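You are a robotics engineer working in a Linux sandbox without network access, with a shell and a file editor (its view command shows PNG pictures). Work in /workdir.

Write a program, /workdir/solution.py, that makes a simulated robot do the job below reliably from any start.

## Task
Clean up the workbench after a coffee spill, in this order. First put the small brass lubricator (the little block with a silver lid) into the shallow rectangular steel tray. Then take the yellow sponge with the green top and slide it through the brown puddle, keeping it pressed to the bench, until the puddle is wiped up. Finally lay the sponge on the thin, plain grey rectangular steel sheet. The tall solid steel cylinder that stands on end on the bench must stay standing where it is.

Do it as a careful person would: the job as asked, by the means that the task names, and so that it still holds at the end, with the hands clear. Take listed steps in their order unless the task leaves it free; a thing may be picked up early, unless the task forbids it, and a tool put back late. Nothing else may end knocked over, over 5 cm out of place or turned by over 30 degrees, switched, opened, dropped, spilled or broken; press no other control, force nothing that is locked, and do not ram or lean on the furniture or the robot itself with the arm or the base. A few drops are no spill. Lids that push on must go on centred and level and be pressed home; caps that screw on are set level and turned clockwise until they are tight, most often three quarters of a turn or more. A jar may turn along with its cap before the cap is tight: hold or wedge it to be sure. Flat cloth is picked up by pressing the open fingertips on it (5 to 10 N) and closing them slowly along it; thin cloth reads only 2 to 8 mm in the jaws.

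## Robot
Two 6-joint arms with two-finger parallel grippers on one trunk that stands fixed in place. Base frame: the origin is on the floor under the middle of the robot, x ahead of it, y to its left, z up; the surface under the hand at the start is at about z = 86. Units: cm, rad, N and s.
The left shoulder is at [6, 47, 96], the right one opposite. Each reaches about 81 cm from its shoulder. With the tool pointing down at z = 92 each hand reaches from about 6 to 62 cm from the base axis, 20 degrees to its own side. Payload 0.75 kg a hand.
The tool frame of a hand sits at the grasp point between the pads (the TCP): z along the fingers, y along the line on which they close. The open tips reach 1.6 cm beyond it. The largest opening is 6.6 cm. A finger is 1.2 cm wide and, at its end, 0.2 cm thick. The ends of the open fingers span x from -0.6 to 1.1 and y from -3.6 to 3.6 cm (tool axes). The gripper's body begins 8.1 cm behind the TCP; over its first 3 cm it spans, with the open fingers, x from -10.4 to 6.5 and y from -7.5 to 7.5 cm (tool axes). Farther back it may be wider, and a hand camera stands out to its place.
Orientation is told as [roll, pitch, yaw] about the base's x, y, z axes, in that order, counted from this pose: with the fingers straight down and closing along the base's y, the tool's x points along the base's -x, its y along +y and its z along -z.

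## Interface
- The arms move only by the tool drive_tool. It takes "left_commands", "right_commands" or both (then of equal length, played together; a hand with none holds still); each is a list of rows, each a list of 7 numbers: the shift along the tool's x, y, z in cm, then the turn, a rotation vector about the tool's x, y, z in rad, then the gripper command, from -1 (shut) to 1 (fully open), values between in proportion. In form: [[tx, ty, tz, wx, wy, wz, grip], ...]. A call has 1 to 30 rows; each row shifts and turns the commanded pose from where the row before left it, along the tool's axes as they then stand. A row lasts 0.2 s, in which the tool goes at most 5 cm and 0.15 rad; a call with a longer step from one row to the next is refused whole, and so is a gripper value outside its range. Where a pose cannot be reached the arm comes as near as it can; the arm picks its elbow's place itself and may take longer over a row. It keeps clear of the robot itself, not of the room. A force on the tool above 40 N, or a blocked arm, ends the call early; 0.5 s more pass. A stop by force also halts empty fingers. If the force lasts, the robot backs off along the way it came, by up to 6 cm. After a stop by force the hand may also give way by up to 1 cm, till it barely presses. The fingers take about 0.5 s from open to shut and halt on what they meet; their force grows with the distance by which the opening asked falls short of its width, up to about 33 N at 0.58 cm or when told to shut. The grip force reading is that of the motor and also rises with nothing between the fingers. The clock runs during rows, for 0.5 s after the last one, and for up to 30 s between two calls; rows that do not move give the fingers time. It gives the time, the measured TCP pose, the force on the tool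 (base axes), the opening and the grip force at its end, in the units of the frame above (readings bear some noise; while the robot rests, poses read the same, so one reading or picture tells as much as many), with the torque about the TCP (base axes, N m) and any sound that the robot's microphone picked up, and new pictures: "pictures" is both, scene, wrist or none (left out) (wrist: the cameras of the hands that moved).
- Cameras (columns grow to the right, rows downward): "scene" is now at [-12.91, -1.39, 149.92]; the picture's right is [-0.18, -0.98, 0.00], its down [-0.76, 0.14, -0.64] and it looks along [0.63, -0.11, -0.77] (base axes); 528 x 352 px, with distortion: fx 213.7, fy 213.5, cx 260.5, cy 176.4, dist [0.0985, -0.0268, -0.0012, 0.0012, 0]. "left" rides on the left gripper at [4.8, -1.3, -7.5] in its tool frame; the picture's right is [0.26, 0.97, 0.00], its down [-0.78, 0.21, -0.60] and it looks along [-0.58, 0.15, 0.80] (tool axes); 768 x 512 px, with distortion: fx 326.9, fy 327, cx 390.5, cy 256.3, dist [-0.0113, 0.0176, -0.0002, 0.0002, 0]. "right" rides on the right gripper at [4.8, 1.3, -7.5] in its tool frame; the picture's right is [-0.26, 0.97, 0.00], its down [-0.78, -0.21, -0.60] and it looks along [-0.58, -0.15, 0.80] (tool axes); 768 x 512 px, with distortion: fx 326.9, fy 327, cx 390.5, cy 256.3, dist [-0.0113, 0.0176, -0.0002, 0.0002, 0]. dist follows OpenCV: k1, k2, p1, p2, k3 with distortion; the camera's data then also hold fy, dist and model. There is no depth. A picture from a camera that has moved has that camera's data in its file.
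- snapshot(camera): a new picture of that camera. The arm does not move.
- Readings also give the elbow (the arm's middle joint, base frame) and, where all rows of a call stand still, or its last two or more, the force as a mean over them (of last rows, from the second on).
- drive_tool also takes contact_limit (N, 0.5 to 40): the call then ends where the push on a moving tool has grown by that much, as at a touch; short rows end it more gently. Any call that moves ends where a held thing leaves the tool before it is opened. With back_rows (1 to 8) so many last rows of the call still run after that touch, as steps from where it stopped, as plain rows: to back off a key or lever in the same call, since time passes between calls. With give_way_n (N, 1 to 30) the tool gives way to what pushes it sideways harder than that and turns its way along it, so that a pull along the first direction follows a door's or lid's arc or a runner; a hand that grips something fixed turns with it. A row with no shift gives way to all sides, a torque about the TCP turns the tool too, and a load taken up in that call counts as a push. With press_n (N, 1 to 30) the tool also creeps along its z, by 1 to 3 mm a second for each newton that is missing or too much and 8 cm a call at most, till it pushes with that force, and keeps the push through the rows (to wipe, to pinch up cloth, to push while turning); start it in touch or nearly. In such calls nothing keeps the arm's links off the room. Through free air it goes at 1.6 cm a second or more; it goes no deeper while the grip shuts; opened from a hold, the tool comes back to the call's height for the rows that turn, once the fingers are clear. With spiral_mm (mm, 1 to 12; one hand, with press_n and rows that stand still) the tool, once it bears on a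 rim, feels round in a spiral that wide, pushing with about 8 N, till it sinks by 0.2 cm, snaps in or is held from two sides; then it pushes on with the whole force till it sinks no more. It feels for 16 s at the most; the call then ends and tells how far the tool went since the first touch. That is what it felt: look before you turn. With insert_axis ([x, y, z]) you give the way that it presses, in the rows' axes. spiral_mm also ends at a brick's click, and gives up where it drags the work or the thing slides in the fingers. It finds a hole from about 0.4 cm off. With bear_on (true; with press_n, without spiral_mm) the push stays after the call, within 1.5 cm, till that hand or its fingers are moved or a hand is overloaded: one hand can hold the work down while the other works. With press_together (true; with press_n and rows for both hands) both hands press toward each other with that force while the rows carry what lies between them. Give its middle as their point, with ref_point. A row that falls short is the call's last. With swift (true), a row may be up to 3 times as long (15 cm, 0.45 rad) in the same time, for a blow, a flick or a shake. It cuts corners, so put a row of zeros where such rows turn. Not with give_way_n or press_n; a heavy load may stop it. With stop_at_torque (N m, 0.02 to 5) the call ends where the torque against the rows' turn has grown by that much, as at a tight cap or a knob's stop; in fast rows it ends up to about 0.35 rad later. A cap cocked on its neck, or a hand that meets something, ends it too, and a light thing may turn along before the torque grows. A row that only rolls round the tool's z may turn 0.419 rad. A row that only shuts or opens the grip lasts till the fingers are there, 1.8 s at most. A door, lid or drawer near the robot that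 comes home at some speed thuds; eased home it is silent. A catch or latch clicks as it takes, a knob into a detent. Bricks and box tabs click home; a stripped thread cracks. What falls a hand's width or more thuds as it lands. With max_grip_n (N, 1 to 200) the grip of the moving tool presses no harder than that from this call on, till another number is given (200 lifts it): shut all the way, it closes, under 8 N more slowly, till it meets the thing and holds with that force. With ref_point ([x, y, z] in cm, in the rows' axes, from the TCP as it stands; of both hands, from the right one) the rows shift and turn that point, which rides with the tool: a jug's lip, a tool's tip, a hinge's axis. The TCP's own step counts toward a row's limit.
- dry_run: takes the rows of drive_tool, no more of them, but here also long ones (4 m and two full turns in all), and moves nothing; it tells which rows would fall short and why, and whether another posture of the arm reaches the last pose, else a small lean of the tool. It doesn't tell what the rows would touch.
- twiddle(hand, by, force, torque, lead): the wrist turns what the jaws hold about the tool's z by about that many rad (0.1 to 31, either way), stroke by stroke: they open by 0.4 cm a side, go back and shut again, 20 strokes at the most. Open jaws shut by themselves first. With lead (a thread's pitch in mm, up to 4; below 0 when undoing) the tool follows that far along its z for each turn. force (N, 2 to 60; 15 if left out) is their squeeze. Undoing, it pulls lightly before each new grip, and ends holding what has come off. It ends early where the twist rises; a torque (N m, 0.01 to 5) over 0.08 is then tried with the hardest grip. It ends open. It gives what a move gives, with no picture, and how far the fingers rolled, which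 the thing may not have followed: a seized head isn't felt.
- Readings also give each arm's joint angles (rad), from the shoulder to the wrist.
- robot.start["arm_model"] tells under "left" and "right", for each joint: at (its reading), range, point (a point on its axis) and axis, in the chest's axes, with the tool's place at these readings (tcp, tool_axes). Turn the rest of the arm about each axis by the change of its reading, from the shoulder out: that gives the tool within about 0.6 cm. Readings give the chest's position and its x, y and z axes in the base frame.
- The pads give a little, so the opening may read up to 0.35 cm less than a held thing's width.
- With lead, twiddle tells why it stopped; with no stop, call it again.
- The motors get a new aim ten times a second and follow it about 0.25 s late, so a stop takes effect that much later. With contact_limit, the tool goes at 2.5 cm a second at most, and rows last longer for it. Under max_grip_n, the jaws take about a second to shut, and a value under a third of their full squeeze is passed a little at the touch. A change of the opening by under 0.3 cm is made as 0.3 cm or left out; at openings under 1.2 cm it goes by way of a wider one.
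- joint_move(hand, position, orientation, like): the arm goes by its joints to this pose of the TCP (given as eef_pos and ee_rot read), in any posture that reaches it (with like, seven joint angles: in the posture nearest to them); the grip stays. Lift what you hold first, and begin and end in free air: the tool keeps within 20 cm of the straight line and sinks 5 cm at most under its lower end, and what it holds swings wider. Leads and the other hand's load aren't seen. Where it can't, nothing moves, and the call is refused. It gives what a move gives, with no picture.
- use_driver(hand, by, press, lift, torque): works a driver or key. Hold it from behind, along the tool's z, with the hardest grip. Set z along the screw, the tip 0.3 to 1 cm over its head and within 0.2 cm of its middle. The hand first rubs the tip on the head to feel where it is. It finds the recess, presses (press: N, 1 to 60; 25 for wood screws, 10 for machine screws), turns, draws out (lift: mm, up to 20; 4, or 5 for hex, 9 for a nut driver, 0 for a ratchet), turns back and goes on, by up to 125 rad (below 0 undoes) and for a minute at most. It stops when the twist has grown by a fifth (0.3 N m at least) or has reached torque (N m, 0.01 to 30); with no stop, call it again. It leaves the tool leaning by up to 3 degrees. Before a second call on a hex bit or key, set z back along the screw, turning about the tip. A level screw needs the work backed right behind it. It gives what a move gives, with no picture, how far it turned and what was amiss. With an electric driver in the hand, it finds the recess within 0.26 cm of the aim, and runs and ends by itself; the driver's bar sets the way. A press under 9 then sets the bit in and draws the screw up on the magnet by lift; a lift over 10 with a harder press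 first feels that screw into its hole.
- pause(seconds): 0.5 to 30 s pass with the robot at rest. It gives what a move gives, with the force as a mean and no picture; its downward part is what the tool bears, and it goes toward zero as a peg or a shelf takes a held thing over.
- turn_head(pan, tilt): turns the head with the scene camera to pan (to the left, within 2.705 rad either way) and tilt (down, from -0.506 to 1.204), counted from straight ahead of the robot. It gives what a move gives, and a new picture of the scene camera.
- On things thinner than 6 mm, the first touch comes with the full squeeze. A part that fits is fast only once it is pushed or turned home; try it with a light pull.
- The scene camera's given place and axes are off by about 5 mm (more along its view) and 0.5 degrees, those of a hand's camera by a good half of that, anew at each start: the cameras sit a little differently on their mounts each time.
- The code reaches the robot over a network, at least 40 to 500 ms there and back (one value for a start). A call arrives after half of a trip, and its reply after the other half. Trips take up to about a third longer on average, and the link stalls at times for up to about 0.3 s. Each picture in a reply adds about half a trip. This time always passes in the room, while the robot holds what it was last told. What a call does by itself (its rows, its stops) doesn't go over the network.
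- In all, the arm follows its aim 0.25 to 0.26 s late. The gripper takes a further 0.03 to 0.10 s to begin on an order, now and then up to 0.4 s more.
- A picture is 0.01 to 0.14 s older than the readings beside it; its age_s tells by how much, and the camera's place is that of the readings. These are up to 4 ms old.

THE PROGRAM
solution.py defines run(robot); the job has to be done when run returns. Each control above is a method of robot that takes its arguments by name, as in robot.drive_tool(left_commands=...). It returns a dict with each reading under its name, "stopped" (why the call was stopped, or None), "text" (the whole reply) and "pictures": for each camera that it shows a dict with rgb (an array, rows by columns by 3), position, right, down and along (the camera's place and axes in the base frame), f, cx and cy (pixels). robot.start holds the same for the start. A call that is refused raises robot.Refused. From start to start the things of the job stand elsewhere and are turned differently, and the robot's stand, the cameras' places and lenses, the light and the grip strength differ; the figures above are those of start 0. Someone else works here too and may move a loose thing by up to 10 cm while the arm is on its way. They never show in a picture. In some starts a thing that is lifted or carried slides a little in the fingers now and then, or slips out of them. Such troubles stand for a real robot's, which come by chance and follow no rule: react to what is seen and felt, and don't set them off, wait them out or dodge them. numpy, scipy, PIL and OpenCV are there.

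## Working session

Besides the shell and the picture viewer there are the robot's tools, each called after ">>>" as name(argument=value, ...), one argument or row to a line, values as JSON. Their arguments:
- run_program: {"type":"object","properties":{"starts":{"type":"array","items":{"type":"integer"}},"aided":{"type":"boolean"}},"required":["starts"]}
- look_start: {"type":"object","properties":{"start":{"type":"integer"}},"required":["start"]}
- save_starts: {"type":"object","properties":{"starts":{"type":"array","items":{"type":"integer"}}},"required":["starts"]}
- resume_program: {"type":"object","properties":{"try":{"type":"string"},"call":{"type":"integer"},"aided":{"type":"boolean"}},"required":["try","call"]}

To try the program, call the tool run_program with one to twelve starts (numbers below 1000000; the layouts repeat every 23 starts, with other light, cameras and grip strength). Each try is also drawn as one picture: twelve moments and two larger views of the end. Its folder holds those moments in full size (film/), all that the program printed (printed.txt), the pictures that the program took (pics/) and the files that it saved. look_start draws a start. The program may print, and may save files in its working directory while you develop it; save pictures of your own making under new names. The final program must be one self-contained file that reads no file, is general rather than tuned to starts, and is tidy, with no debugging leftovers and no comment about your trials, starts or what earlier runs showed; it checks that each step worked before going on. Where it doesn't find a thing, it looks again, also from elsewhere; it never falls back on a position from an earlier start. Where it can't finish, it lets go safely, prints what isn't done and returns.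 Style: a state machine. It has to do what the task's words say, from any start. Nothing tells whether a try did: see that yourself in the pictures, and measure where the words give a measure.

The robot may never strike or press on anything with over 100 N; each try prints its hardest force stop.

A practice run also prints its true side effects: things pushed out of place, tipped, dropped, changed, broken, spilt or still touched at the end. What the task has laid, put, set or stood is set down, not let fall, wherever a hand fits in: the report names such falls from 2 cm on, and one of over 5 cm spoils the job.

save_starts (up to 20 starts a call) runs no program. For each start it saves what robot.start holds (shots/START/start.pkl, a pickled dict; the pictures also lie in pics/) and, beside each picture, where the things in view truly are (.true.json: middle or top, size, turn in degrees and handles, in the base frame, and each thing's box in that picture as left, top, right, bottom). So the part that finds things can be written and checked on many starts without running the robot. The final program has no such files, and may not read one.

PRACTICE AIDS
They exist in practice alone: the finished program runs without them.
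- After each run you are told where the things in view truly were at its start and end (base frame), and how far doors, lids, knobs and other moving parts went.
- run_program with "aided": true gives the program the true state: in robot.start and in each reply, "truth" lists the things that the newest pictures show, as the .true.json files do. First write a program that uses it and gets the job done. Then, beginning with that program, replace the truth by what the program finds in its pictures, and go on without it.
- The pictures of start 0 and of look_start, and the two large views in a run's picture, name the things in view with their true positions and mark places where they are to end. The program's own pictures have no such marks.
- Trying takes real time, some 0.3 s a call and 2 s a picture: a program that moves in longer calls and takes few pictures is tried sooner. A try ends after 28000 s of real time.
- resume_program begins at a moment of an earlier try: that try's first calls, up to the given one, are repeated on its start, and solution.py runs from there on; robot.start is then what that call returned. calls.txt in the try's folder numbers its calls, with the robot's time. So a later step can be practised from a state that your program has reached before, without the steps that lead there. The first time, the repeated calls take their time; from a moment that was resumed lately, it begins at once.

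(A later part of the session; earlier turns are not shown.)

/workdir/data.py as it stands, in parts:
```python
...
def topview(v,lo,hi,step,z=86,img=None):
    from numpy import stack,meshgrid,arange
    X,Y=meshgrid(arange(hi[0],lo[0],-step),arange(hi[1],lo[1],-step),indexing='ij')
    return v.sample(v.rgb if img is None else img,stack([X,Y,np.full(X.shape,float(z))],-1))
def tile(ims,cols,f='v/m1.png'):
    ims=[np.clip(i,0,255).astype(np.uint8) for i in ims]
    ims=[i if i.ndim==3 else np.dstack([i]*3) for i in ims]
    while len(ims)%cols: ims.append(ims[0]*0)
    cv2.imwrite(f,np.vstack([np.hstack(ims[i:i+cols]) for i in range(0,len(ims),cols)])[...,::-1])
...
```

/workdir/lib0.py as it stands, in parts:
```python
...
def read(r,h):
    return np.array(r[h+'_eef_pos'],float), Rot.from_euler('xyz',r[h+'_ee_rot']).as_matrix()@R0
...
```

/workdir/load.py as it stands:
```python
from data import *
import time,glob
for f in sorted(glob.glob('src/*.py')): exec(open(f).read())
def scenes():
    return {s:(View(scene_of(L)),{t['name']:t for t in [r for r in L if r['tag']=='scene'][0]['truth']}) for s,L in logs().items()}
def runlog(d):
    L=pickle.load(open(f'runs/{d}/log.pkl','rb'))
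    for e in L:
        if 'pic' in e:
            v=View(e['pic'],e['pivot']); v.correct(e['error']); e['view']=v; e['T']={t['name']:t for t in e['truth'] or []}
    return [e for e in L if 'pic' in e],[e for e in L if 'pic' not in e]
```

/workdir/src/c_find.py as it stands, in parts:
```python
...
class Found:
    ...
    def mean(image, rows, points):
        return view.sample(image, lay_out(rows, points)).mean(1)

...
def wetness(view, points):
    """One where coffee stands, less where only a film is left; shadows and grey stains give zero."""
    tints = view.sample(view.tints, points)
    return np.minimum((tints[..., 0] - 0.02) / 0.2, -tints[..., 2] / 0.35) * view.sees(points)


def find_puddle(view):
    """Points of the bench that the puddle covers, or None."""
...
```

>>> run_program(
  starts=[115,116,120,122,125,126,131,132,133,136,137],
  aided=true,
)

```text
start 115: the program ran to its end; ended at 230 s after 146 calls; force stops 0; side effects: none; picture: runs/037_start115/film.png
truly, at the start (base frame, cm): brass lubricator middle [39.1, -15.4, 87.5], turned 62.0 degrees; steel parts tray middle [55.6, -27.6, 87.1], turned -18.0 degrees; sponge middle [38.0, 23.9, 87.6]; steel tender panel middle [54.1, 16.4, 86.1], turned -90.0 degrees; steel billet middle [34.6, -42.6, 93.0], turned -75.0 degrees; 15 mm spanner middle [52.0, -4.5, 86.4], turned -88.0 degrees; sanding block middle [55.5, 29.5, 87.5], turned -2.0 degrees; new change gear middle [65.0, -10.0, 86.6], turned -90.0 degrees; oily eccentric middle [68.0, 12.0, 86.8], turned -40.0 degrees
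truly, at the end (base frame, cm): brass lubricator middle [55.0, -27.8, 87.9], turned 111.0 degrees; steel parts tray middle [55.6, -27.6, 87.1], turned -18.0 degrees; sponge middle [54.5, 16.1, 87.9]; steel tender panel middle [54.1, 16.4, 86.1], turned -90.0 degrees; steel billet middle [34.6, -42.6, 93.0], turned -75.0 degrees; hammer middle [51.5, 66.0, 87.6], turned -88.0 degrees; mesh rig crank middle [61.0, -44.1, 90.0], turned to 0.0 degrees (shut 0.0, open 360.0); sanding block middle [55.5, 29.5, 87.5], turned -2.0 degrees; bronze bush middle [63.0, 47.0, 88.2], slid to 0.0 (shut 0.0, open 1.3); gear with a started bush middle [63.0, 47.0, 87.0], turned -90.0 degrees; bronze bush middle [63.0, 38.0, 88.2], slid to 0.0 (shut 0.0, open 1.3); gear with a started bush middle [63.0, 38.0, 87.0], turned -90.0 degrees; spoke's cross strip middle [63.0, 59.0, 86.4], turned to 0.0 degrees (shut 0.0, open 360.0); spoke with an unset rivet middle [63.0, 59.0, 86.5], turned -85.0 degrees
truly, parts that move: bronze bush slides from 0 (shut) to 13 (open) mm: 0 at the start, 0 to 0 on the way, 0 at the end; spoke's cross strip turns from 0 (shut) to 360 (open) degrees: 0 at the start, 0 to 0 on the way, 0 at the end; mesh rig crank turns from 0 (shut) to 360 (open) degrees: 0 at the start, 0 to 0 on the way, 0 at the end; top tool chest drawer slides from 0 (shut) to 375 (open) mm: 0 at the start, 0 to 0 on the way, 0 at the end; second tool chest drawer slides from 0 (shut) to 375 (open) mm: 0 at the start, 0 to 0 on the way, 0 at the end; pump ram slides from 0 (shut) to 32 (open) mm: 0 at the start, 0 to 0 on the way, 0 at the end; test pump lever turns from 0 (shut) to 40 (open) degrees: -0 at the start, -0 to -0 on the way, -0 at the end; let-off valve turns from 0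 (shut) to 90 (open) degrees: 0 at the start, 0 to 0 on the way, 0 at the end
sur see_b tak_b tak_b put_b sur rev see_s app_s aim_a tak_s wip che_w lay_s sur rev let_g

start 116: the program ran to its end; ended at 166 s after 129 calls; force stops 0; side effects: none; picture: runs/037_start116/film.png
truly, at the start (base frame, cm): brass lubricator middle [30.2, -11.0, 87.5], turned -165.0 degrees; steel parts tray middle [45.4, -21.7, 87.1], turned -177.0 degrees; sponge middle [33.7, 17.5, 87.6]; steel tender panel middle [51.1, 16.1, 86.1], turned -176.0 degrees; steel billet middle [45.1, -44.6, 93.0], turned -54.0 degrees; 15 mm spanner middle [52.0, -4.5, 86.4], turned -88.0 degrees; new change gear middle [65.0, -10.0, 86.6], turned -90.0 degrees; sanding block middle [55.5, 29.5, 87.5], turned -2.0 degrees; top tool chest drawer middle [41.6, -29.0, 66.5], slid to 0.0 (shut 0.0, open 37.5); mesh rig crank middle [61.0, -44.1, 90.0], turned to 0.0 degrees (shut 0.0, open 360.0)
truly, at the end (base frame, cm): brass lubricator middle [44.7, -21.3, 87.9], turned 123.0 degrees; steel parts tray middle [45.4, -21.7, 87.1], turned -177.0 degrees; sponge middle [50.1, 15.8, 87.9]; steel tender panel middle [51.1, 16.1, 86.1], turned -176.0 degrees; steel billet middle [45.1, -44.6, 93.0], turned -54.0 degrees; hammer middle [51.5, 66.0, 87.6], turned -88.0 degrees; mesh rig crank middle [61.0, -44.1, 90.0], turned to 0.0 degrees (shut 0.0, open 360.0); sanding block middle [55.5, 29.5, 87.5], turned -2.0 degrees; bronze bush middle [63.0, 47.0, 88.2], slid to 0.0 (shut 0.0, open 1.3); gear with a started bush middle [63.0, 47.0, 87.0], turned -90.0 degrees; bronze bush middle [63.0, 38.0, 88.2], slid to 0.0 (shut 0.0, open 1.3); gear with a started bush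 middle [63.0, 38.0, 87.0], turned -90.0 degrees; spoke's cross strip middle [63.0, 59.0, 86.4], turned to 0.0 degrees (shut 0.0, open 360.0); spoke with an unset rivet middle [63.0, 59.0, 86.5], turned -85.0 degrees; drilled steel strake middle [55.2, 75.8, 86.4], turned -88.0 degrees
truly, parts that move: top tool chest drawer slides from 0 (shut) to 375 (open) mm: 0 at the start, 0 to 0 on the way, 0 at the end; mesh rig crank turns from 0 (shut) to 360 (open) degrees: 0 at the start, 0 to 0 on the way, 0 at the end; bronze bush slides from 0 (shut) to 13 (open) mm: 0 at the start, 0 to 0 on the way, 0 at the end; spoke's cross strip turns from 0 (shut) to 360 (open) degrees: 0 at the start, 0 to 0 on the way, 0 at the end; second tool chest drawer slides from 0 (shut) to 375 (open) mm: 0 at the start, 0 to 0 on the way, 0 at the end; pump ram slides from 0 (shut) to 32 (open) mm: 0 at the start, 0 to 0 on the way, 0 at the end; bath timer turns from 0 (shut) to 180 (open) degrees: 0 at the start, 0 to 0 on the way, 0 at the end; bath lid turns from 0 (shut) to 105 (open) degrees: -0 at the start, -0 to -0 on the way, -0 at the end
sur see_b tak_b put_b sur rev see_s app_s aim_a tak_s wip che_w lay_s sur rev let_g

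start 120: the program ran to its end; ended at 220 s after 168 calls; force stops 0; side effects: none; picture: runs/037_start120/film.png
truly, at the start (base frame, cm): brass lubricator middle [34.0, -12.3, 87.5], turned 76.0 degrees; steel parts tray middle [58.5, -26.1, 87.1], turned 168.0 degrees; sponge middle [34.5, 20.4, 87.6]; steel tender panel middle [52.7, 21.1, 86.1], turned -8.0 degrees; steel billet middle [40.7, -29.3, 93.0], turned 19.0 degrees; 15 mm spanner middle [52.0, 0.5, 86.4], turned -88.0 degrees; mesh rig crank middle [61.0, -39.1, 90.0], turned to 0.0 degrees (shut 0.0, open 360.0); new change gear middle [65.0, -5.0, 86.6], turned -90.0 degrees; top tool chest drawer middle [41.6, -24.0, 66.5], slid to 0.0 (shut 0.0, open 37.5); thin slide block middle [71.0, -30.0, 86.5], turned -86.0 degrees; thick slide block middle [71.0, -36.2, 86.7], turned -95.0 degrees
truly, at the end (base frame, cm): brass lubricator middle [57.6, -25.6, 87.9], turned 113.0 degrees; steel parts tray middle [58.5, -26.1, 87.1], turned 168.0 degrees; sponge middle [50.9, 21.9, 87.9]; steel tender panel middle [52.7, 21.1, 86.1], turned -8.0 degrees; steel billet middle [40.7, -29.3, 93.0], turned 19.0 degrees; hammer middle [51.5, 71.0, 87.6], turned -88.0 degrees; sanding block middle [55.5, 34.5, 87.5], turned -2.0 degrees; mesh rig crank middle [61.0, -39.1, 90.0], turned to 0.0 degrees (shut 0.0, open 360.0); bronze bush middle [63.0, 52.0, 88.2], slid to 0.0 (shut 0.0, open 1.3); bronze bush middle [63.0, 43.0, 88.2], slid to 0.0 (shut 0.0, open 1.3); gear with a started bush middle [63.0, 52.0, 87.0], turned -90.0 degrees; gear with a started bush middle [63.0, 43.0, 87.0], turned -90.0 degrees; ink pad middle [41.0, -80.0, 86.8], turned -90.0 degrees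; spoke's cross strip middle [63.0, 64.0, 86.4], turned to 0.0 degrees (shut 0.0, open 360.0); spoke with an unset rivet middle [63.0, 64.0, 86.5], turned -85.0 degrees
truly, parts that move: mesh rig crank turns from 0 (shut) to 360 (open) degrees: 0 at the start, 0 to 0 on the way, 0 at the end; top tool chest drawer slides from 0 (shut) to 375 (open) mm: 0 at the start, 0 to 0 on the way, 0 at the end; bronze bush slides from 0 (shut) to 13 (open) mm: 0 at the start, 0 to 0 on the way, 0 at the end; spoke's cross strip turns from 0 (shut) to 360 (open) degrees: 0 at the start, 0 to 0 on the way, 0 at the end; second tool chest drawer slides from 0 (shut) to 375 (open) mm: 0 at the start, 0 to 0 on the way, 0 at the end; pump ram slides from 0 (shut) to 32 (open) mm: 0 at the start, 0 to 0 on the way, 0 at the end; test pump lever turns from 0 (shut) to 40 (open) degrees: -0 at the start, -0 to -0 on the way, -0 at the end; let-off valve turns from 0 (shut) to 90 (open) degrees: 0 at the start, 0 to 0 on the way, 0 at the end
sur see_b tak_b put_b sur rev see_s app_s aim_a tak_s aim_a tak_s aim_a tak_s wip che_w lay_s sur rev let_g

start 122: the program ran to its end; ended at 193 s after 141 calls; force stops 0; side effects: none; picture: runs/037_start122/film.png
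truly, at the start (base frame, cm): brass lubricator middle [28.0, -0.8, 87.5], turned -120.0 degrees; steel parts tray middle [60.6, -25.0, 87.1], turned -176.0 degrees; sponge middle [30.1, 27.0, 87.6]; steel tender panel middle [52.7, 18.2, 86.1], turned -1.0 degrees; steel billet middle [36.7, -27.4, 93.0], turned -23.0 degrees; 15 mm spanner middle [52.0, -4.5, 86.4], turned -88.0 degrees; new change gear middle [65.0, -10.0, 86.6], turned -90.0 degrees; sanding block middle [55.5, 29.5, 87.5], turned -2.0 degrees; top tool chest drawer middle [41.6, -29.0, 66.5], slid to 0.0 (shut 0.0, open 37.5); mesh rig crank middle [61.0, -44.1, 90.0], turned to 0.0 degrees (shut 0.0, open 360.0)
truly, at the end (base frame, cm): brass lubricator middle [59.0, -24.9, 87.9], turned 113.0 degrees; steel parts tray middle [60.6, -25.0, 87.1], turned -176.0 degrees; sponge middle [53.4, 18.6, 87.9]; steel tender panel middle [52.7, 18.2, 86.1], turned -1.0 degrees; steel billet middle [36.7, -27.4, 93.0], turned -23.0 degrees; hammer middle [51.5, 66.0, 87.6], turned -88.0 degrees; mesh rig crank middle [61.0, -44.1, 90.0], turned to 0.0 degrees (shut 0.0, open 360.0); sanding block middle [55.5, 29.5, 87.5], turned -2.0 degrees; bronze bush middle [63.0, 47.0, 88.2], slid to 0.0 (shut 0.0, open 1.3); gear with a started bush middle [63.0, 47.0, 87.0], turned -90.0 degrees; bronze bush middle [63.0, 38.0, 88.2], slid to 0.0 (shut 0.0, open 1.3); gear with a started bush middle [63.0, 38.0, 87.0], turned -90.0 degrees; spoke's cross strip middle [63.0, 59.0, 86.4], turned to 0.0 degrees (shut 0.0, open 360.0); spoke with an unset rivet middle [63.0, 59.0, 86.5], turned -85.0 degrees
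truly, parts that move: top tool chest drawer slides from 0 (shut) to 375 (open) mm: 0 at the start, 0 to 0 on the way, 0 at the end; mesh rig crank turns from 0 (shut) to 360 (open) degrees: 0 at the start, 0 to 0 on the way, 0 at the end; bronze bush slides from 0 (shut) to 13 (open) mm: 0 at the start, 0 to 0 on the way, 0 at the end; spoke's cross strip turns from 0 (shut) to 360 (open) degrees: 0 at the start, 0 to 0 on the way, 0 at the end; bath timer turns from 0 (shut) to 180 (open) degrees: 0 at the start, 0 to 0 on the way, 0 at the end; pump ram slides from 0 (shut) to 32 (open) mm: 0 at the start, 0 to 0 on the way, 0 at the end; test pump lever turns from 0 (shut) to 40 (open) degrees: -0 at the start, -0 to -0 on the way, -0 at the end; let-off valve turns from 0 (shut) to 90 (open) degrees: 0 at the start, 0 to 0 on the way, 0 at the end
sur see_b tak_b put_b sur rev see_s app_s aim_a tak_s wip che_w lay_s sur rev let_g

start 125: the program ran to its end; ended at 184 s after 137 calls; force stops 0; side effects: none; picture: runs/037_start125/film.png
truly, at the start (base frame, cm): brass lubricator middle [32.8, -13.2, 87.5], turned 150.0 degrees; steel parts tray middle [47.9, -30.8, 87.1], turned -168.0 degrees; sponge middle [43.8, 16.9, 87.6]; steel tender panel middle [55.0, 9.0, 86.1], turned -90.0 degrees; steel billet middle [37.7, -44.0, 93.0], turned 38.0 degrees; 15 mm spanner middle [52.0, -9.5, 86.4], turned -88.0 degrees; sanding block middle [55.5, 24.5, 87.5], turned -2.0 degrees; oily eccentric middle [68.0, 7.0, 86.8], turned -40.0 degrees
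truly, at the end (base frame, cm): brass lubricator middle [47.8, -30.5, 87.9], turned 115.0 degrees; steel parts tray middle [47.9, -30.8, 87.1], turned -168.0 degrees; sponge middle [54.2, 10.9, 87.9]; steel tender panel middle [55.0, 9.0, 86.1], turned -90.0 degrees; steel billet middle [37.7, -44.0, 93.0], turned 38.0 degrees; hammer middle [51.5, 61.0, 87.6], turned -88.0 degrees; mesh rig crank middle [61.0, -49.1, 90.0], turned to 0.0 degrees (shut 0.0, open 360.0); bronze bush middle [63.0, 42.0, 88.2], slid to 0.0 (shut 0.0, open 1.3); gear with a started bush middle [63.0, 42.0, 87.0], turned -90.0 degrees; spoke's cross strip middle [63.0, 54.0, 86.4], turned to 0.0 degrees (shut 0.0, open 360.0); spoke with an unset rivet middle [63.0, 54.0, 86.5], turned -85.0 degrees; sanding block middle [55.5, 24.5, 87.5], turned -2.0 degrees; bronze bush middle [63.0, 33.0, 88.2], slid to 0.0 (shut 0.0, open 1.3); drilled steel strake middle [55.2, 70.8, 86.4], turned -88.0 degrees; gear with a started bush middle [63.0, 33.0, 87.0], turned -90.0 degrees
truly, parts that move: spoke's cross strip turns from 0 (shut) to 360 (open) degrees: 0 at the start, 0 to 0 on the way, 0 at the end; bronze bush slides from 0 (shut) to 13 (open) mm: 0 at the start, 0 to 0 on the way, 0 at the end; mesh rig crank turns from 0 (shut) to 360 (open) degrees: 0 at the start, 0 to 0 on the way, 0 at the end; top tool chest drawer slides from 0 (shut) to 375 (open) mm: 0 at the start, 0 to 0 on the way, 0 at the end; second tool chest drawer slides from 0 (shut) to 375 (open) mm: 0 at the start, 0 to 0 on the way, 0 at the end; pump ram slides from 0 (shut) to 32 (open) mm: 0 at the start, 0 to 0 on the way, 0 at the end; test pump lever turns from 0 (shut) to 40 (open) degrees: -0 at the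 start, -0 to -0 on the way, -0 at the end; bath timer turns from 0 (shut) to 180 (open) degrees: 0 at the start, 0 to 0 on the way, 0 at the end
sur see_b tak_b put_b sur rev see_s app_s aim_a tak_s wip che_w lay_s sur rev let_g

start 126: the program ran to its end; ended at 210 s after 147 calls; force stops 0; side effects: none; picture: runs/037_start126/film.png
truly, at the start (base frame, cm): brass lubricator middle [41.4, -5.8, 87.5], turned 2.0 degrees; steel parts tray middle [55.9, -23.4, 87.1], turned -126.0 degrees; sponge middle [38.1, 23.6, 87.6]; steel tender panel middle [54.0, 18.5, 86.1], turned -2.0 degrees; steel billet middle [43.0, -22.8, 93.0], turned 69.0 degrees; 15 mm spanner middle [52.0, 0.5, 86.4], turned -88.0 degrees; sanding block middle [55.5, 34.5, 87.5], turned -2.0 degrees; oily eccentric middle [68.0, 17.0, 86.8], turned -40.0 degrees; new change gear middle [65.0, -5.0, 86.6], turned -90.0 degrees; sooty clack valve middle [68.4, 26.2, 87.8], turned -60.0 degrees
truly, at the end (base frame, cm): brass lubricator middle [57.6, -24.4, 87.9], turned -112.0 degrees; steel parts tray middle [55.9, -23.4, 87.1], turned -126.0 degrees; sponge middle [54.7, 19.2, 87.9]; steel tender panel middle [54.1, 18.5, 86.1], turned -2.0 degrees; steel billet middle [43.0, -22.8, 93.0], turned 69.0 degrees; hammer middle [51.5, 71.0, 87.6], turned -88.0 degrees; sanding block middle [55.5, 34.5, 87.5], turned -2.0 degrees; mesh rig crank middle [61.0, -39.1, 90.0], turned to 0.0 degrees (shut 0.0, open 360.0); bronze bush middle [63.0, 43.0, 88.2], slid to 0.0 (shut 0.0, open 1.3); bronze bush middle [63.0, 52.0, 88.2], slid to 0.0 (shut 0.0, open 1.3); gear with a started bush middle [63.0, 43.0, 87.0], turned -90.0 degrees; gear with a started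 bush middle [63.0, 52.0, 87.0], turned -90.0 degrees; ink pad middle [41.0, -80.0, 86.8], turned -90.0 degrees; spoke's cross strip middle [63.0, 64.0, 86.4], turned to 0.0 degrees (shut 0.0, open 360.0); spoke with an unset rivet middle [63.0, 64.0, 86.5], turned -85.0 degrees
truly, parts that move: bronze bush slides from 0 (shut) to 13 (open) mm: 0 at the start, 0 to 0 on the way, 0 at the end; spoke's cross strip turns from 0 (shut) to 360 (open) degrees: 0 at the start, 0 to 0 on the way, 0 at the end; mesh rig crank turns from 0 (shut) to 360 (open) degrees: 0 at the start, 0 to 0 on the way, 0 at the end; top tool chest drawer slides from 0 (shut) to 375 (open) mm: 0 at the start, 0 to 0 on the way, 0 at the end; second tool chest drawer slides from 0 (shut) to 375 (open) mm: 0 at the start, 0 to 0 on the way, 0 at the end; pump ram slides from 0 (shut) to 32 (open) mm: 0 at the start, 0 to 0 on the way, 0 at the end; test pump lever turns from 0 (shut) to 40 (open) degrees: -0 at the start, -0 to -0 on the way, -0 at the end; let-off valve turns from 0 (shut) to 90 (open) degrees: 0 at the start, 0 to 0 on the way, 0 at the end
take_block: the lubricator is gone
sur see_b tak_b let_g sur see_b tak_b put_b sur rev see_s app_s aim_a tak_s wip che_w lay_s sur rev let_g

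start 131: the program ran to its end; ended at 175 s after 137 calls; force stops 0; side effects: none; picture: runs/037_start131/film.png
truly, at the start (base frame, cm): brass lubricator middle [43.7, -14.6, 87.5], turned -91.0 degrees; steel parts tray middle [65.8, -29.5, 87.1], turned 69.0 degrees; sponge middle [33.6, 18.9, 87.6]; steel tender panel middle [60.0, 14.0, 86.1], turned -90.0 degrees; steel billet middle [50.1, -51.2, 93.0], turned 155.0 degrees; 15 mm spanner middle [57.0, -4.5, 86.4], turned -88.0 degrees; sanding block middle [60.5, 29.5, 87.5], turned -2.0 degrees; new change gear middle [70.0, -10.0, 86.6], turned -90.0 degrees; top tool chest drawer middle [46.6, -29.0, 66.5], slid to 0.0 (shut 0.0, open 37.5)
truly, at the end (base frame, cm): brass lubricator middle [66.7, -28.9, 87.9], turned -85.0 degrees; steel parts tray middle [65.8, -29.5, 87.1], turned 69.0 degrees; sponge middle [60.4, 14.8, 87.9]; steel tender panel middle [60.0, 14.0, 86.1], turned -90.0 degrees; steel billet middle [50.1, -51.2, 93.0], turned 155.0 degrees; hammer middle [56.5, 66.0, 87.6], turned -88.0 degrees; sanding block middle [60.5, 29.5, 87.5], turned -2.0 degrees; mesh rig crank middle [66.0, -44.1, 90.0], turned to 0.0 degrees (shut 0.0, open 360.0); bronze bush middle [68.0, 47.0, 88.2], slid to 0.0 (shut 0.0, open 1.3); gear with a started bush middle [68.0, 47.0, 87.0], turned -90.0 degrees; bronze bush middle [68.0, 38.0, 88.2], slid to 0.0 (shut 0.0, open 1.3)
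truly, parts that move: top tool chest drawer slides from 0 (shut) to 375 (open) mm: 0 at the start, 0 to 0 on the way, 0 at the end; bronze bush slides from 0 (shut) to 13 (open) mm: 0 at the start, 0 to 0 on the way, 0 at the end; mesh rig crank turns from 0 (shut) to 360 (open) degrees: 0 at the start, 0 to 0 on the way, 0 at the end; second tool chest drawer slides from 0 (shut) to 375 (open) mm: 0 at the start, 0 to 0 on the way, 0 at the end; pump ram slides from 0 (shut) to 32 (open) mm: 0 at the start, 0 to 0 on the way, 0 at the end; test pump lever turns from 0 (shut) to 40 (open) degrees: -0 at the start, -0 to -0 on the way, -0 at the end; let-off valve turns from 0 (shut) to 90 (open) degrees: 0 at the start, 0 to 0 on the way, 0 at the end; gauge lifting knob slides from 0 (shut) to 24 (open) mm: -0 at the start, -0 to -0 on the way, -0 at the end
sur see_b tak_b put_b sur rev see_s app_s aim_a tak_s wip che_w lay_s sur rev let_g

start 132: the program ran to its end; ended at 176 s after 139 calls; force stops 0; side effects: none; picture: runs/037_start132/film.png
truly, at the start (base frame, cm): brass lubricator middle [43.8, -3.6, 87.5], turned 56.0 degrees; steel parts tray middle [55.1, -24.6, 87.1], turned -77.0 degrees; sponge middle [35.2, 17.9, 87.6]; steel tender panel middle [60.1, 17.1, 86.1], turned 178.0 degrees; steel billet middle [41.0, -44.5, 93.0], turned -93.0 degrees; 15 mm spanner middle [57.0, -4.5, 86.4], turned -88.0 degrees; sanding block middle [60.5, 29.5, 87.5], turned -2.0 degrees
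truly, at the end (base frame, cm): brass lubricator middle [55.0, -25.2, 87.9], turned 114.0 degrees; steel parts tray middle [55.1, -24.6, 87.1], turned -77.0 degrees; sponge middle [59.3, 16.6, 87.9]; steel tender panel middle [60.1, 17.1, 86.1], turned 178.0 degrees; steel billet middle [41.0, -44.5, 93.0], turned -93.0 degrees; hammer middle [56.5, 66.0, 87.6], turned -88.0 degrees; mesh rig crank middle [66.0, -44.1, 90.0], turned to 0.0 degrees (shut 0.0, open 360.0); sanding block middle [60.5, 29.5, 87.5], turned -2.0 degrees; bronze bush middle [68.0, 47.0, 88.2], slid to 0.0 (shut 0.0, open 1.3); gear with a started bush middle [68.0, 47.0, 87.0], turned -90.0 degrees; bronze bush middle [68.0, 38.0, 88.2], slid to 0.0 (shut 0.0, open 1.3)
truly, parts that move: bronze bush slides from 0 (shut) to 13 (open) mm: 0 at the start, 0 to 0 on the way, 0 at the end; mesh rig crank turns from 0 (shut) to 360 (open) degrees: 0 at the start, 0 to 0 on the way, 0 at the end; top tool chest drawer slides from 0 (shut) to 375 (open) mm: 0 at the start, 0 to 0 on the way, 0 at the end; bath timer turns from 0 (shut) to 180 (open) degrees: 0 at the start, 0 to 0 on the way, 0 at the end; second tool chest drawer slides from 0 (shut) to 375 (open) mm: 0 at the start, 0 to 0 on the way, 0 at the end; pump ram slides from 0 (shut) to 32 (open) mm: 0 at the start, 0 to 0 on the way, 0 at the end; test pump lever turns from 0 (shut) to 40 (open) degrees: -0 at the start, -0 to -0 on the way, -0 at the end; let-off valve turns from 0 (shut) to 90 (open) degrees: 0 at the start, 0 to 0 on the way, 0 at the end
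sur see_b tak_b put_b sur rev see_s app_s aim_a tak_s wip che_w lay_s sur rev let_g

start 133: the program ran to its end; ended at 171 s after 134 calls; force stops 0; side effects: none; picture: runs/037_start133/film.png
truly, at the start (base frame, cm): brass lubricator middle [37.8, -5.3, 87.5], turned -54.0 degrees; steel parts tray middle [46.1, -25.5, 87.1], turned 97.0 degrees; sponge middle [36.8, 29.8, 87.6]; steel tender panel middle [53.5, 14.2, 86.1], turned -4.0 degrees; steel billet middle [58.6, -34.7, 93.0], turned -18.0 degrees; 15 mm spanner middle [52.0, -4.5, 86.4], turned -88.0 degrees; new change gear middle [65.0, -10.0, 86.6], turned -90.0 degrees; sanding block middle [55.5, 29.5, 87.5], turned -2.0 degrees; top tool chest drawer middle [41.6, -29.0, 66.5], slid to 0.0 (shut 0.0, open 37.5); mesh rig crank middle [61.0, -44.1, 90.0], turned to 0.0 degrees (shut 0.0, open 360.0); oily eccentric middle [68.0, 12.0, 86.8], turned -40.0 degrees
truly, at the end (base frame, cm): brass lubricator middle [46.2, -24.4, 87.9], turned -48.0 degrees; steel parts tray middle [46.1, -25.5, 87.1], turned 97.0 degrees; sponge middle [53.0, 14.8, 87.9]; steel tender panel middle [53.5, 14.2, 86.1], turned -4.0 degrees; steel billet middle [58.6, -34.7, 93.0], turned -18.0 degrees; hammer middle [51.5, 66.0, 87.6], turned -88.0 degrees; mesh rig crank middle [61.0, -44.1, 90.0], turned to 0.0 degrees (shut 0.0, open 360.0); sanding block middle [55.5, 29.5, 87.5], turned -2.0 degrees; bronze bush middle [63.0, 47.0, 88.2], slid to 0.0 (shut 0.0, open 1.3); gear with a started bush middle [63.0, 47.0, 87.0], turned -90.0 degrees; bronze bush middle [63.0, 38.0, 88.2], slid to 0.0 (shut 0.0, open 1.3); gear with a started bush middle [63.0, 38.0, 87.0],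 turned -90.0 degrees; spoke's cross strip middle [63.0, 59.0, 86.4], turned to 0.0 degrees (shut 0.0, open 360.0); spoke with an unset rivet middle [63.0, 59.0, 86.5], turned -85.0 degrees
truly, parts that move: top tool chest drawer slides from 0 (shut) to 375 (open) mm: 0 at the start, 0 to 0 on the way, 0 at the end; mesh rig crank turns from 0 (shut) to 360 (open) degrees: 0 at the start, 0 to 0 on the way, 0 at the end; bronze bush slides from 0 (shut) to 13 (open) mm: 0 at the start, 0 to 0 on the way, 0 at the end; spoke's cross strip turns from 0 (shut) to 360 (open) degrees: 0 at the start, 0 to 0 on the way, 0 at the end; second tool chest drawer slides from 0 (shut) to 375 (open) mm: 0 at the start, 0 to 0 on the way, 0 at the end; pump ram slides from 0 (shut) to 32 (open) mm: 0 at the start, 0 to 0 on the way, 0 at the end; test pump lever turns from 0 (shut) to 40 (open) degrees: -0 at the start, -0 to -0 on the way, -0 at the end; bath timer turns from 0 (shut) to 180 (open) degrees: 0 at the start, 0 to 0 on the way, 0 at the end
sur see_b tak_b put_b sur rev see_s app_s aim_a tak_s wip che_w lay_s sur rev let_g

start 136: the program ran to its end; ended at 198 s after 159 calls; force stops 0; side effects: none; picture: runs/037_start136/film.png
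truly, at the start (base frame, cm): brass lubricator middle [45.5, -12.7, 87.5], turned 149.0 degrees; steel parts tray middle [58.5, -25.5, 87.1], turned 166.0 degrees; sponge middle [40.9, 19.9, 87.6]; steel tender panel middle [55.0, 14.0, 86.1], turned -90.0 degrees; steel billet middle [50.6, -51.2, 93.0], turned 35.0 degrees; 15 mm spanner middle [52.0, -4.5, 86.4], turned -88.0 degrees; sanding block middle [55.5, 29.5, 87.5], turned -2.0 degrees; new change gear middle [65.0, -10.0, 86.6], turned -90.0 degrees
truly, at the end (base frame, cm): brass lubricator middle [58.5, -25.3, 87.9], turned 112.0 degrees; steel parts tray middle [58.5, -25.5, 87.1], turned 166.0 degrees; sponge middle [54.6, 14.3, 87.9]; steel tender panel middle [55.0, 14.0, 86.1], turned -90.0 degrees; steel billet middle [50.6, -51.2, 93.0], turned 35.0 degrees; hammer middle [51.5, 66.0, 87.6], turned -88.0 degrees; mesh rig crank middle [61.0, -44.1, 90.0], turned to 0.0 degrees (shut 0.0, open 360.0); sanding block middle [55.5, 29.5, 87.5], turned -2.0 degrees; bronze bush middle [63.0, 47.0, 88.2], slid to 0.0 (shut 0.0, open 1.3); gear with a started bush middle [63.0, 47.0, 87.0], turned -90.0 degrees; bronze bush middle [63.0, 38.0, 88.2], slid to 0.0 (shut 0.0, open 1.3); gear with a started bush middle [63.0, 38.0, 87.0], turned -90.0 degrees; spoke's cross strip middle [63.0, 59.0, 86.4], turned to 0.0 degrees (shut 0.0, open 360.0); spoke with an unset rivet middle [63.0, 59.0, 86.5], turned -85.0 degrees
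truly, parts that move: bronze bush slides from 0 (shut) to 13 (open) mm: 0 at the start, 0 to 0 on the way, 0 at the end; spoke's cross strip turns from 0 (shut) to 360 (open) degrees: 0 at the start, 0 to 0 on the way, 0 at the end; mesh rig crank turns from 0 (shut) to 360 (open) degrees: 0 at the start, 0 to 0 on the way, 0 at the end; top tool chest drawer slides from 0 (shut) to 375 (open) mm: 0 at the start, 0 to 0 on the way, 0 at the end; pump ram slides from 0 (shut) to 32 (open) mm: 0 at the start, 0 to 0 on the way, 0 at the end; second tool chest drawer slides from 0 (shut) to 375 (open) mm: 0 at the start, 0 to 0 on the way, 0 at the end; test pump lever turns from 0 (shut) to 40 (open) degrees: -0 at the start, -0 to -0 on the way, -0 at the end; let-off valve turns from 0 (shut) to 90 (open) degrees: 0 at the start, 0 to 0 on the way, 0 at the end
sur see_b tak_b put_b sur rev see_s app_s aim_a tak_s aim_a tak_s wip che_w lay_s sur rev let_g

start 137: the program ran to its end; ended at 198 s after 134 calls; force stops 0; side effects: none; picture: runs/037_start137/film.png
truly, at the start (base frame, cm): brass lubricator middle [37.2, -12.5, 87.5], turned -171.0 degrees; steel parts tray middle [49.7, -20.8, 87.1], turned 117.0 degrees; sponge middle [27.6, 22.3, 87.6]; steel tender panel middle [55.3, 17.4, 86.1], turned -179.0 degrees; steel billet middle [36.6, -32.4, 93.0], turned 36.0 degrees; 15 mm spanner middle [52.0, 0.5, 86.4], turned -88.0 degrees; sanding block middle [55.5, 34.5, 87.5], turned -2.0 degrees; new change gear middle [65.0, -5.0, 86.6], turned -90.0 degrees
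truly, at the end (base frame, cm): brass lubricator middle [49.4, -22.1, 87.9], turned 119.0 degrees; steel parts tray middle [49.7, -20.8, 87.1], turned 117.0 degrees; sponge middle [55.2, 17.1, 87.9]; steel tender panel middle [55.3, 17.4, 86.1], turned -179.0 degrees; steel billet middle [36.6, -32.4, 93.0], turned 36.0 degrees; hammer middle [51.5, 71.0, 87.6], turned -88.0 degrees; sanding block middle [55.5, 34.5, 87.5], turned -2.0 degrees; mesh rig crank middle [61.0, -39.1, 90.0], turned to 0.0 degrees (shut 0.0, open 360.0); bronze bush middle [63.0, 52.0, 88.2], slid to 0.0 (shut 0.0, open 1.3); bronze bush middle [63.0, 43.0, 88.2], slid to 0.0 (shut 0.0, open 1.3); gear with a started bush middle [63.0, 52.0, 87.0], turned -90.0 degrees; gear with a started bush middle [63.0, 43.0, 87.0], turned -90.0 degrees; spoke's cross strip middle [63.0, 64.0, 86.4], turned to 0.0 degrees (shut 0.0, open 360.0); spoke with an unset rivet middle [63.0, 64.0, 86.5], turned -85.0 degrees; ink pad middle [41.0, -80.0, 86.8], turned -90.0 degrees
truly, parts that move: spoke's cross strip turns from 0 (shut) to 360 (open) degrees: 0 at the start, 0 to 0 on the way, 0 at the end; mesh rig crank turns from 0 (shut) to 360 (open) degrees: 0 at the start, 0 to 0 on the way, 0 at the end; bronze bush slides from 0 (shut) to 13 (open) mm: 0 at the start, 0 to 0 on the way, 0 at the end; top tool chest drawer slides from 0 (shut) to 375 (open) mm: 0 at the start, 0 to 0 on the way, 0 at the end; second tool chest drawer slides from 0 (shut) to 375 (open) mm: 0 at the start, 0 to 0 on the way, 0 at the end; pump ram slides from 0 (shut) to 32 (open) mm: 0 at the start, 0 to 0 on the way, 0 at the end; test pump lever turns from 0 (shut) to 40 (open) degrees: -0 at the start, -0 to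 -0 on the way, -0 at the end; bath timer turns from 0 (shut) to 180 (open) degrees: 0 at the start, 0 to 0 on the way, 0 at the end
sur see_b tak_b put_b sur rev see_s app_s aim_a tak_s wip che_w lay_s sur rev let_g
```

```bash
cd /workdir; cat > t48.py <<'E'
exec(open('load.py').read())
import re,sys
rows=[]
for d in sorted(glob.glob(f'runs/{sys.argv[1]}_*')):
    L,_=runlog(d[5:]); S=[e for e in L if e['kind']=='scene']; pu=find_puddle(S[0]['view']); c=pu.mean(0)
    a,b=(topview(e['view'],c[:2]-8,c[:2]+8,0.16) for e in (S[0],S[-1]))
    w=wetness(S[-1]['view'],pu); rows.append(np.vstack([a[:100,:100],b[:100,:100]]))
    z={'r':0,'l':0}
    for l in open(d+'/dev.txt'):
        m=re.search(r' ([lr]) n=.*\(\[[-\d.]+, [-\d.]+, ([\d.]+)\]',l)
        if m: z[m[1]]=max(z[m[1]],float(m[2]))
    print(d[9:],'wet max %.2f p99 %.2f'%(w.max(),np.percentile(w,99)),'lift block %.1f sponge %.1f'%(z['r']-87.5,z['l']-87.6))
tile(rows,len(rows))
E
python t48.py 037
```

```text
start115 wet max -0.00 p99 -0.02 lift block 4.9 sponge 4.3
start116 wet max -0.01 p99 -0.03 lift block 4.0 sponge 4.1
start120 wet max -0.02 p99 -0.04 lift block 4.0 sponge 4.1
start122 wet max -0.02 p99 -0.03 lift block 4.1 sponge 4.1
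start125 wet max -0.03 p99 -0.05 lift block 4.1 sponge 4.2
start126 wet max -0.02 p99 -0.03 lift block 10.6 sponge 4.1
start131 wet max -0.02 p99 -0.03 lift block 4.3 sponge 4.3
start132 wet max -0.02 p99 -0.02 lift block 4.4 sponge 4.3
start133 wet max -0.03 p99 -0.05 lift block 3.2 sponge 4.4
start136 wet max -0.02 p99 -0.03 lift block 4.1 sponge 4.0
start137 wet max -0.04 p99 -0.04 lift block 4.5 sponge 4.1
```

View /workdir/v/m1.png

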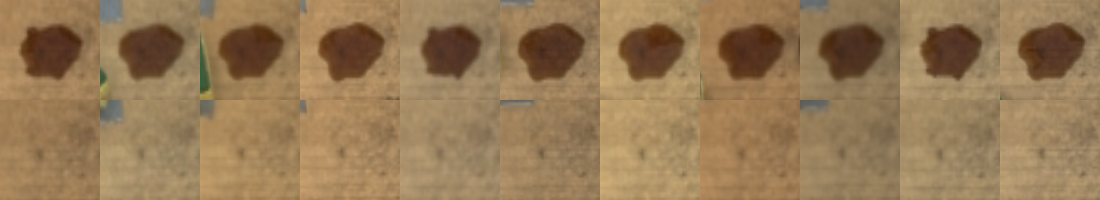

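```bash
cd /workdir && ls && wc -l src/* && cat build.sh && cat src/a_head.py
```

```text
build.sh
data.py
dev.py
e1.py
e2.py
e3.py
e4.py
e_dip.py
e_fr.py
e_fr2.py
e_grab.py
e_h.py
e_h2.py
e_io.py
e_lib.py
e_rel.py
e_res.py
e_res0.py
e_scoop.py
e_side.py
e_sp.py
e_top.py
e_tum.py
e_tum2.py
e_w.py
hv.pkl
lg.py
lib0.py
lidviews.pkl
load.py
mont.py
old
pics
reg.py
reg_scene.py
runs
sceneviews.pkl
shots
solution.py
src
st.py
start0
t1.py
t10.py
t11.py
t12.py
t13.py
t14.py
t15.py
t16.py
t17.py
t18.py
t19.py
t2.py
t20.py
t21.py
t22.py
t23.py
t24.py
t25.py
t26.py
t27.py
t28.py
t29.py
t3.py
t30.py
t31.py
t32.py
t33.py
t34.py
t35.py
t36.py
t37.py
t38.py
t39.py
t4.py
t40.py
t41.py
t42.py
t43.py
t44.py
t45.py
t46.py
t47.py
t48.py
t5.py
t6.py
t7.py
t8.py
t9.py
tab.py
v
x_hand.py
z_dev.py
   68 src/a_head.py
  213 src/b_view.py
  327 src/c_find.py
  286 src/d_arm.py
  120 src/e_plan.py
  397 src/f_job.py
 1411 total
#!/bin/bash
cd /workdir; cat src/*.py $@ > solution.py; python -c "import ast;ast.parse(open('solution.py').read())" && wc -l solution.py
"""Clean up a coffee spill: lubricator into the tray, wipe the puddle, sponge onto the sheet."""
import collections
import functools
import itertools

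import cv2
import numpy as np
from scipy.optimize import least_squares
from scipy.spatial import cKDTree
from scipy.spatial.transform import Rotation

BENCH = 86.0
UP = np.array([0.0, 0.0, 1.0])
TOOL_DOWN = np.diag([-1.0, 1.0, -1.0])


def spin(rotvec):
    return cv2.Rodrigues(np.asarray(rotvec, float))[0]


def rotvec(matrix):
    return Rotation.from_matrix(matrix).as_rotvec()


def flat(angle):
    return np.array([np.cos(angle), np.sin(angle), 0.0])


def bearing(vector):
    return float(np.arctan2(vector[1], vector[0]))


def wrap(angle, period=2 * np.pi):
    return (angle + period / 2) % period - period / 2


def at(point, z):
    return np.array([point[0], point[1], z], float)


def apart(a, b):
    return float(np.hypot(a[0] - b[0], a[1] - b[1]))


def bench_grid(low, high, step, z=BENCH):
    x, y = np.meshgrid(np.arange(low[0], high[0], step), np.arange(low[1], high[1], step), indexing="ij")
    return np.stack([x, y, np.full(x.shape, float(z))], -1)


def lookup(image, pixels):
    """Bilinear samples of an image at an array of pixels of any shape."""
    uv = np.asarray(pixels, np.float32).reshape(-1, 2)
    count = len(uv)
    uv = np.concatenate([uv, np.zeros((-count % 1024, 2), np.float32)]).reshape(-1, 1024, 2)
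    values = cv2.remap(image, uv, None, cv2.INTER_LINEAR)
    return values.reshape((-1,) + image.shape[2:])[:count].reshape(np.shape(pixels)[:-1] + image.shape[2:])


def climb(score, start, steps, levels, span=3):
    """Grid search that halves its steps at each level; score(rows of parameters, scale of the steps)."""
    offsets = np.array(list(itertools.product(range(-span, span + 1), repeat=len(start))), float)
    best, top = np.array(start, float), 0.0
    for level in range(levels):
        tried = best + offsets * steps * 0.5 ** level
        scores = score(tried, 0.5 ** level)
        best, top = tried[scores.argmax()], float(scores.max())
    return best, top
```

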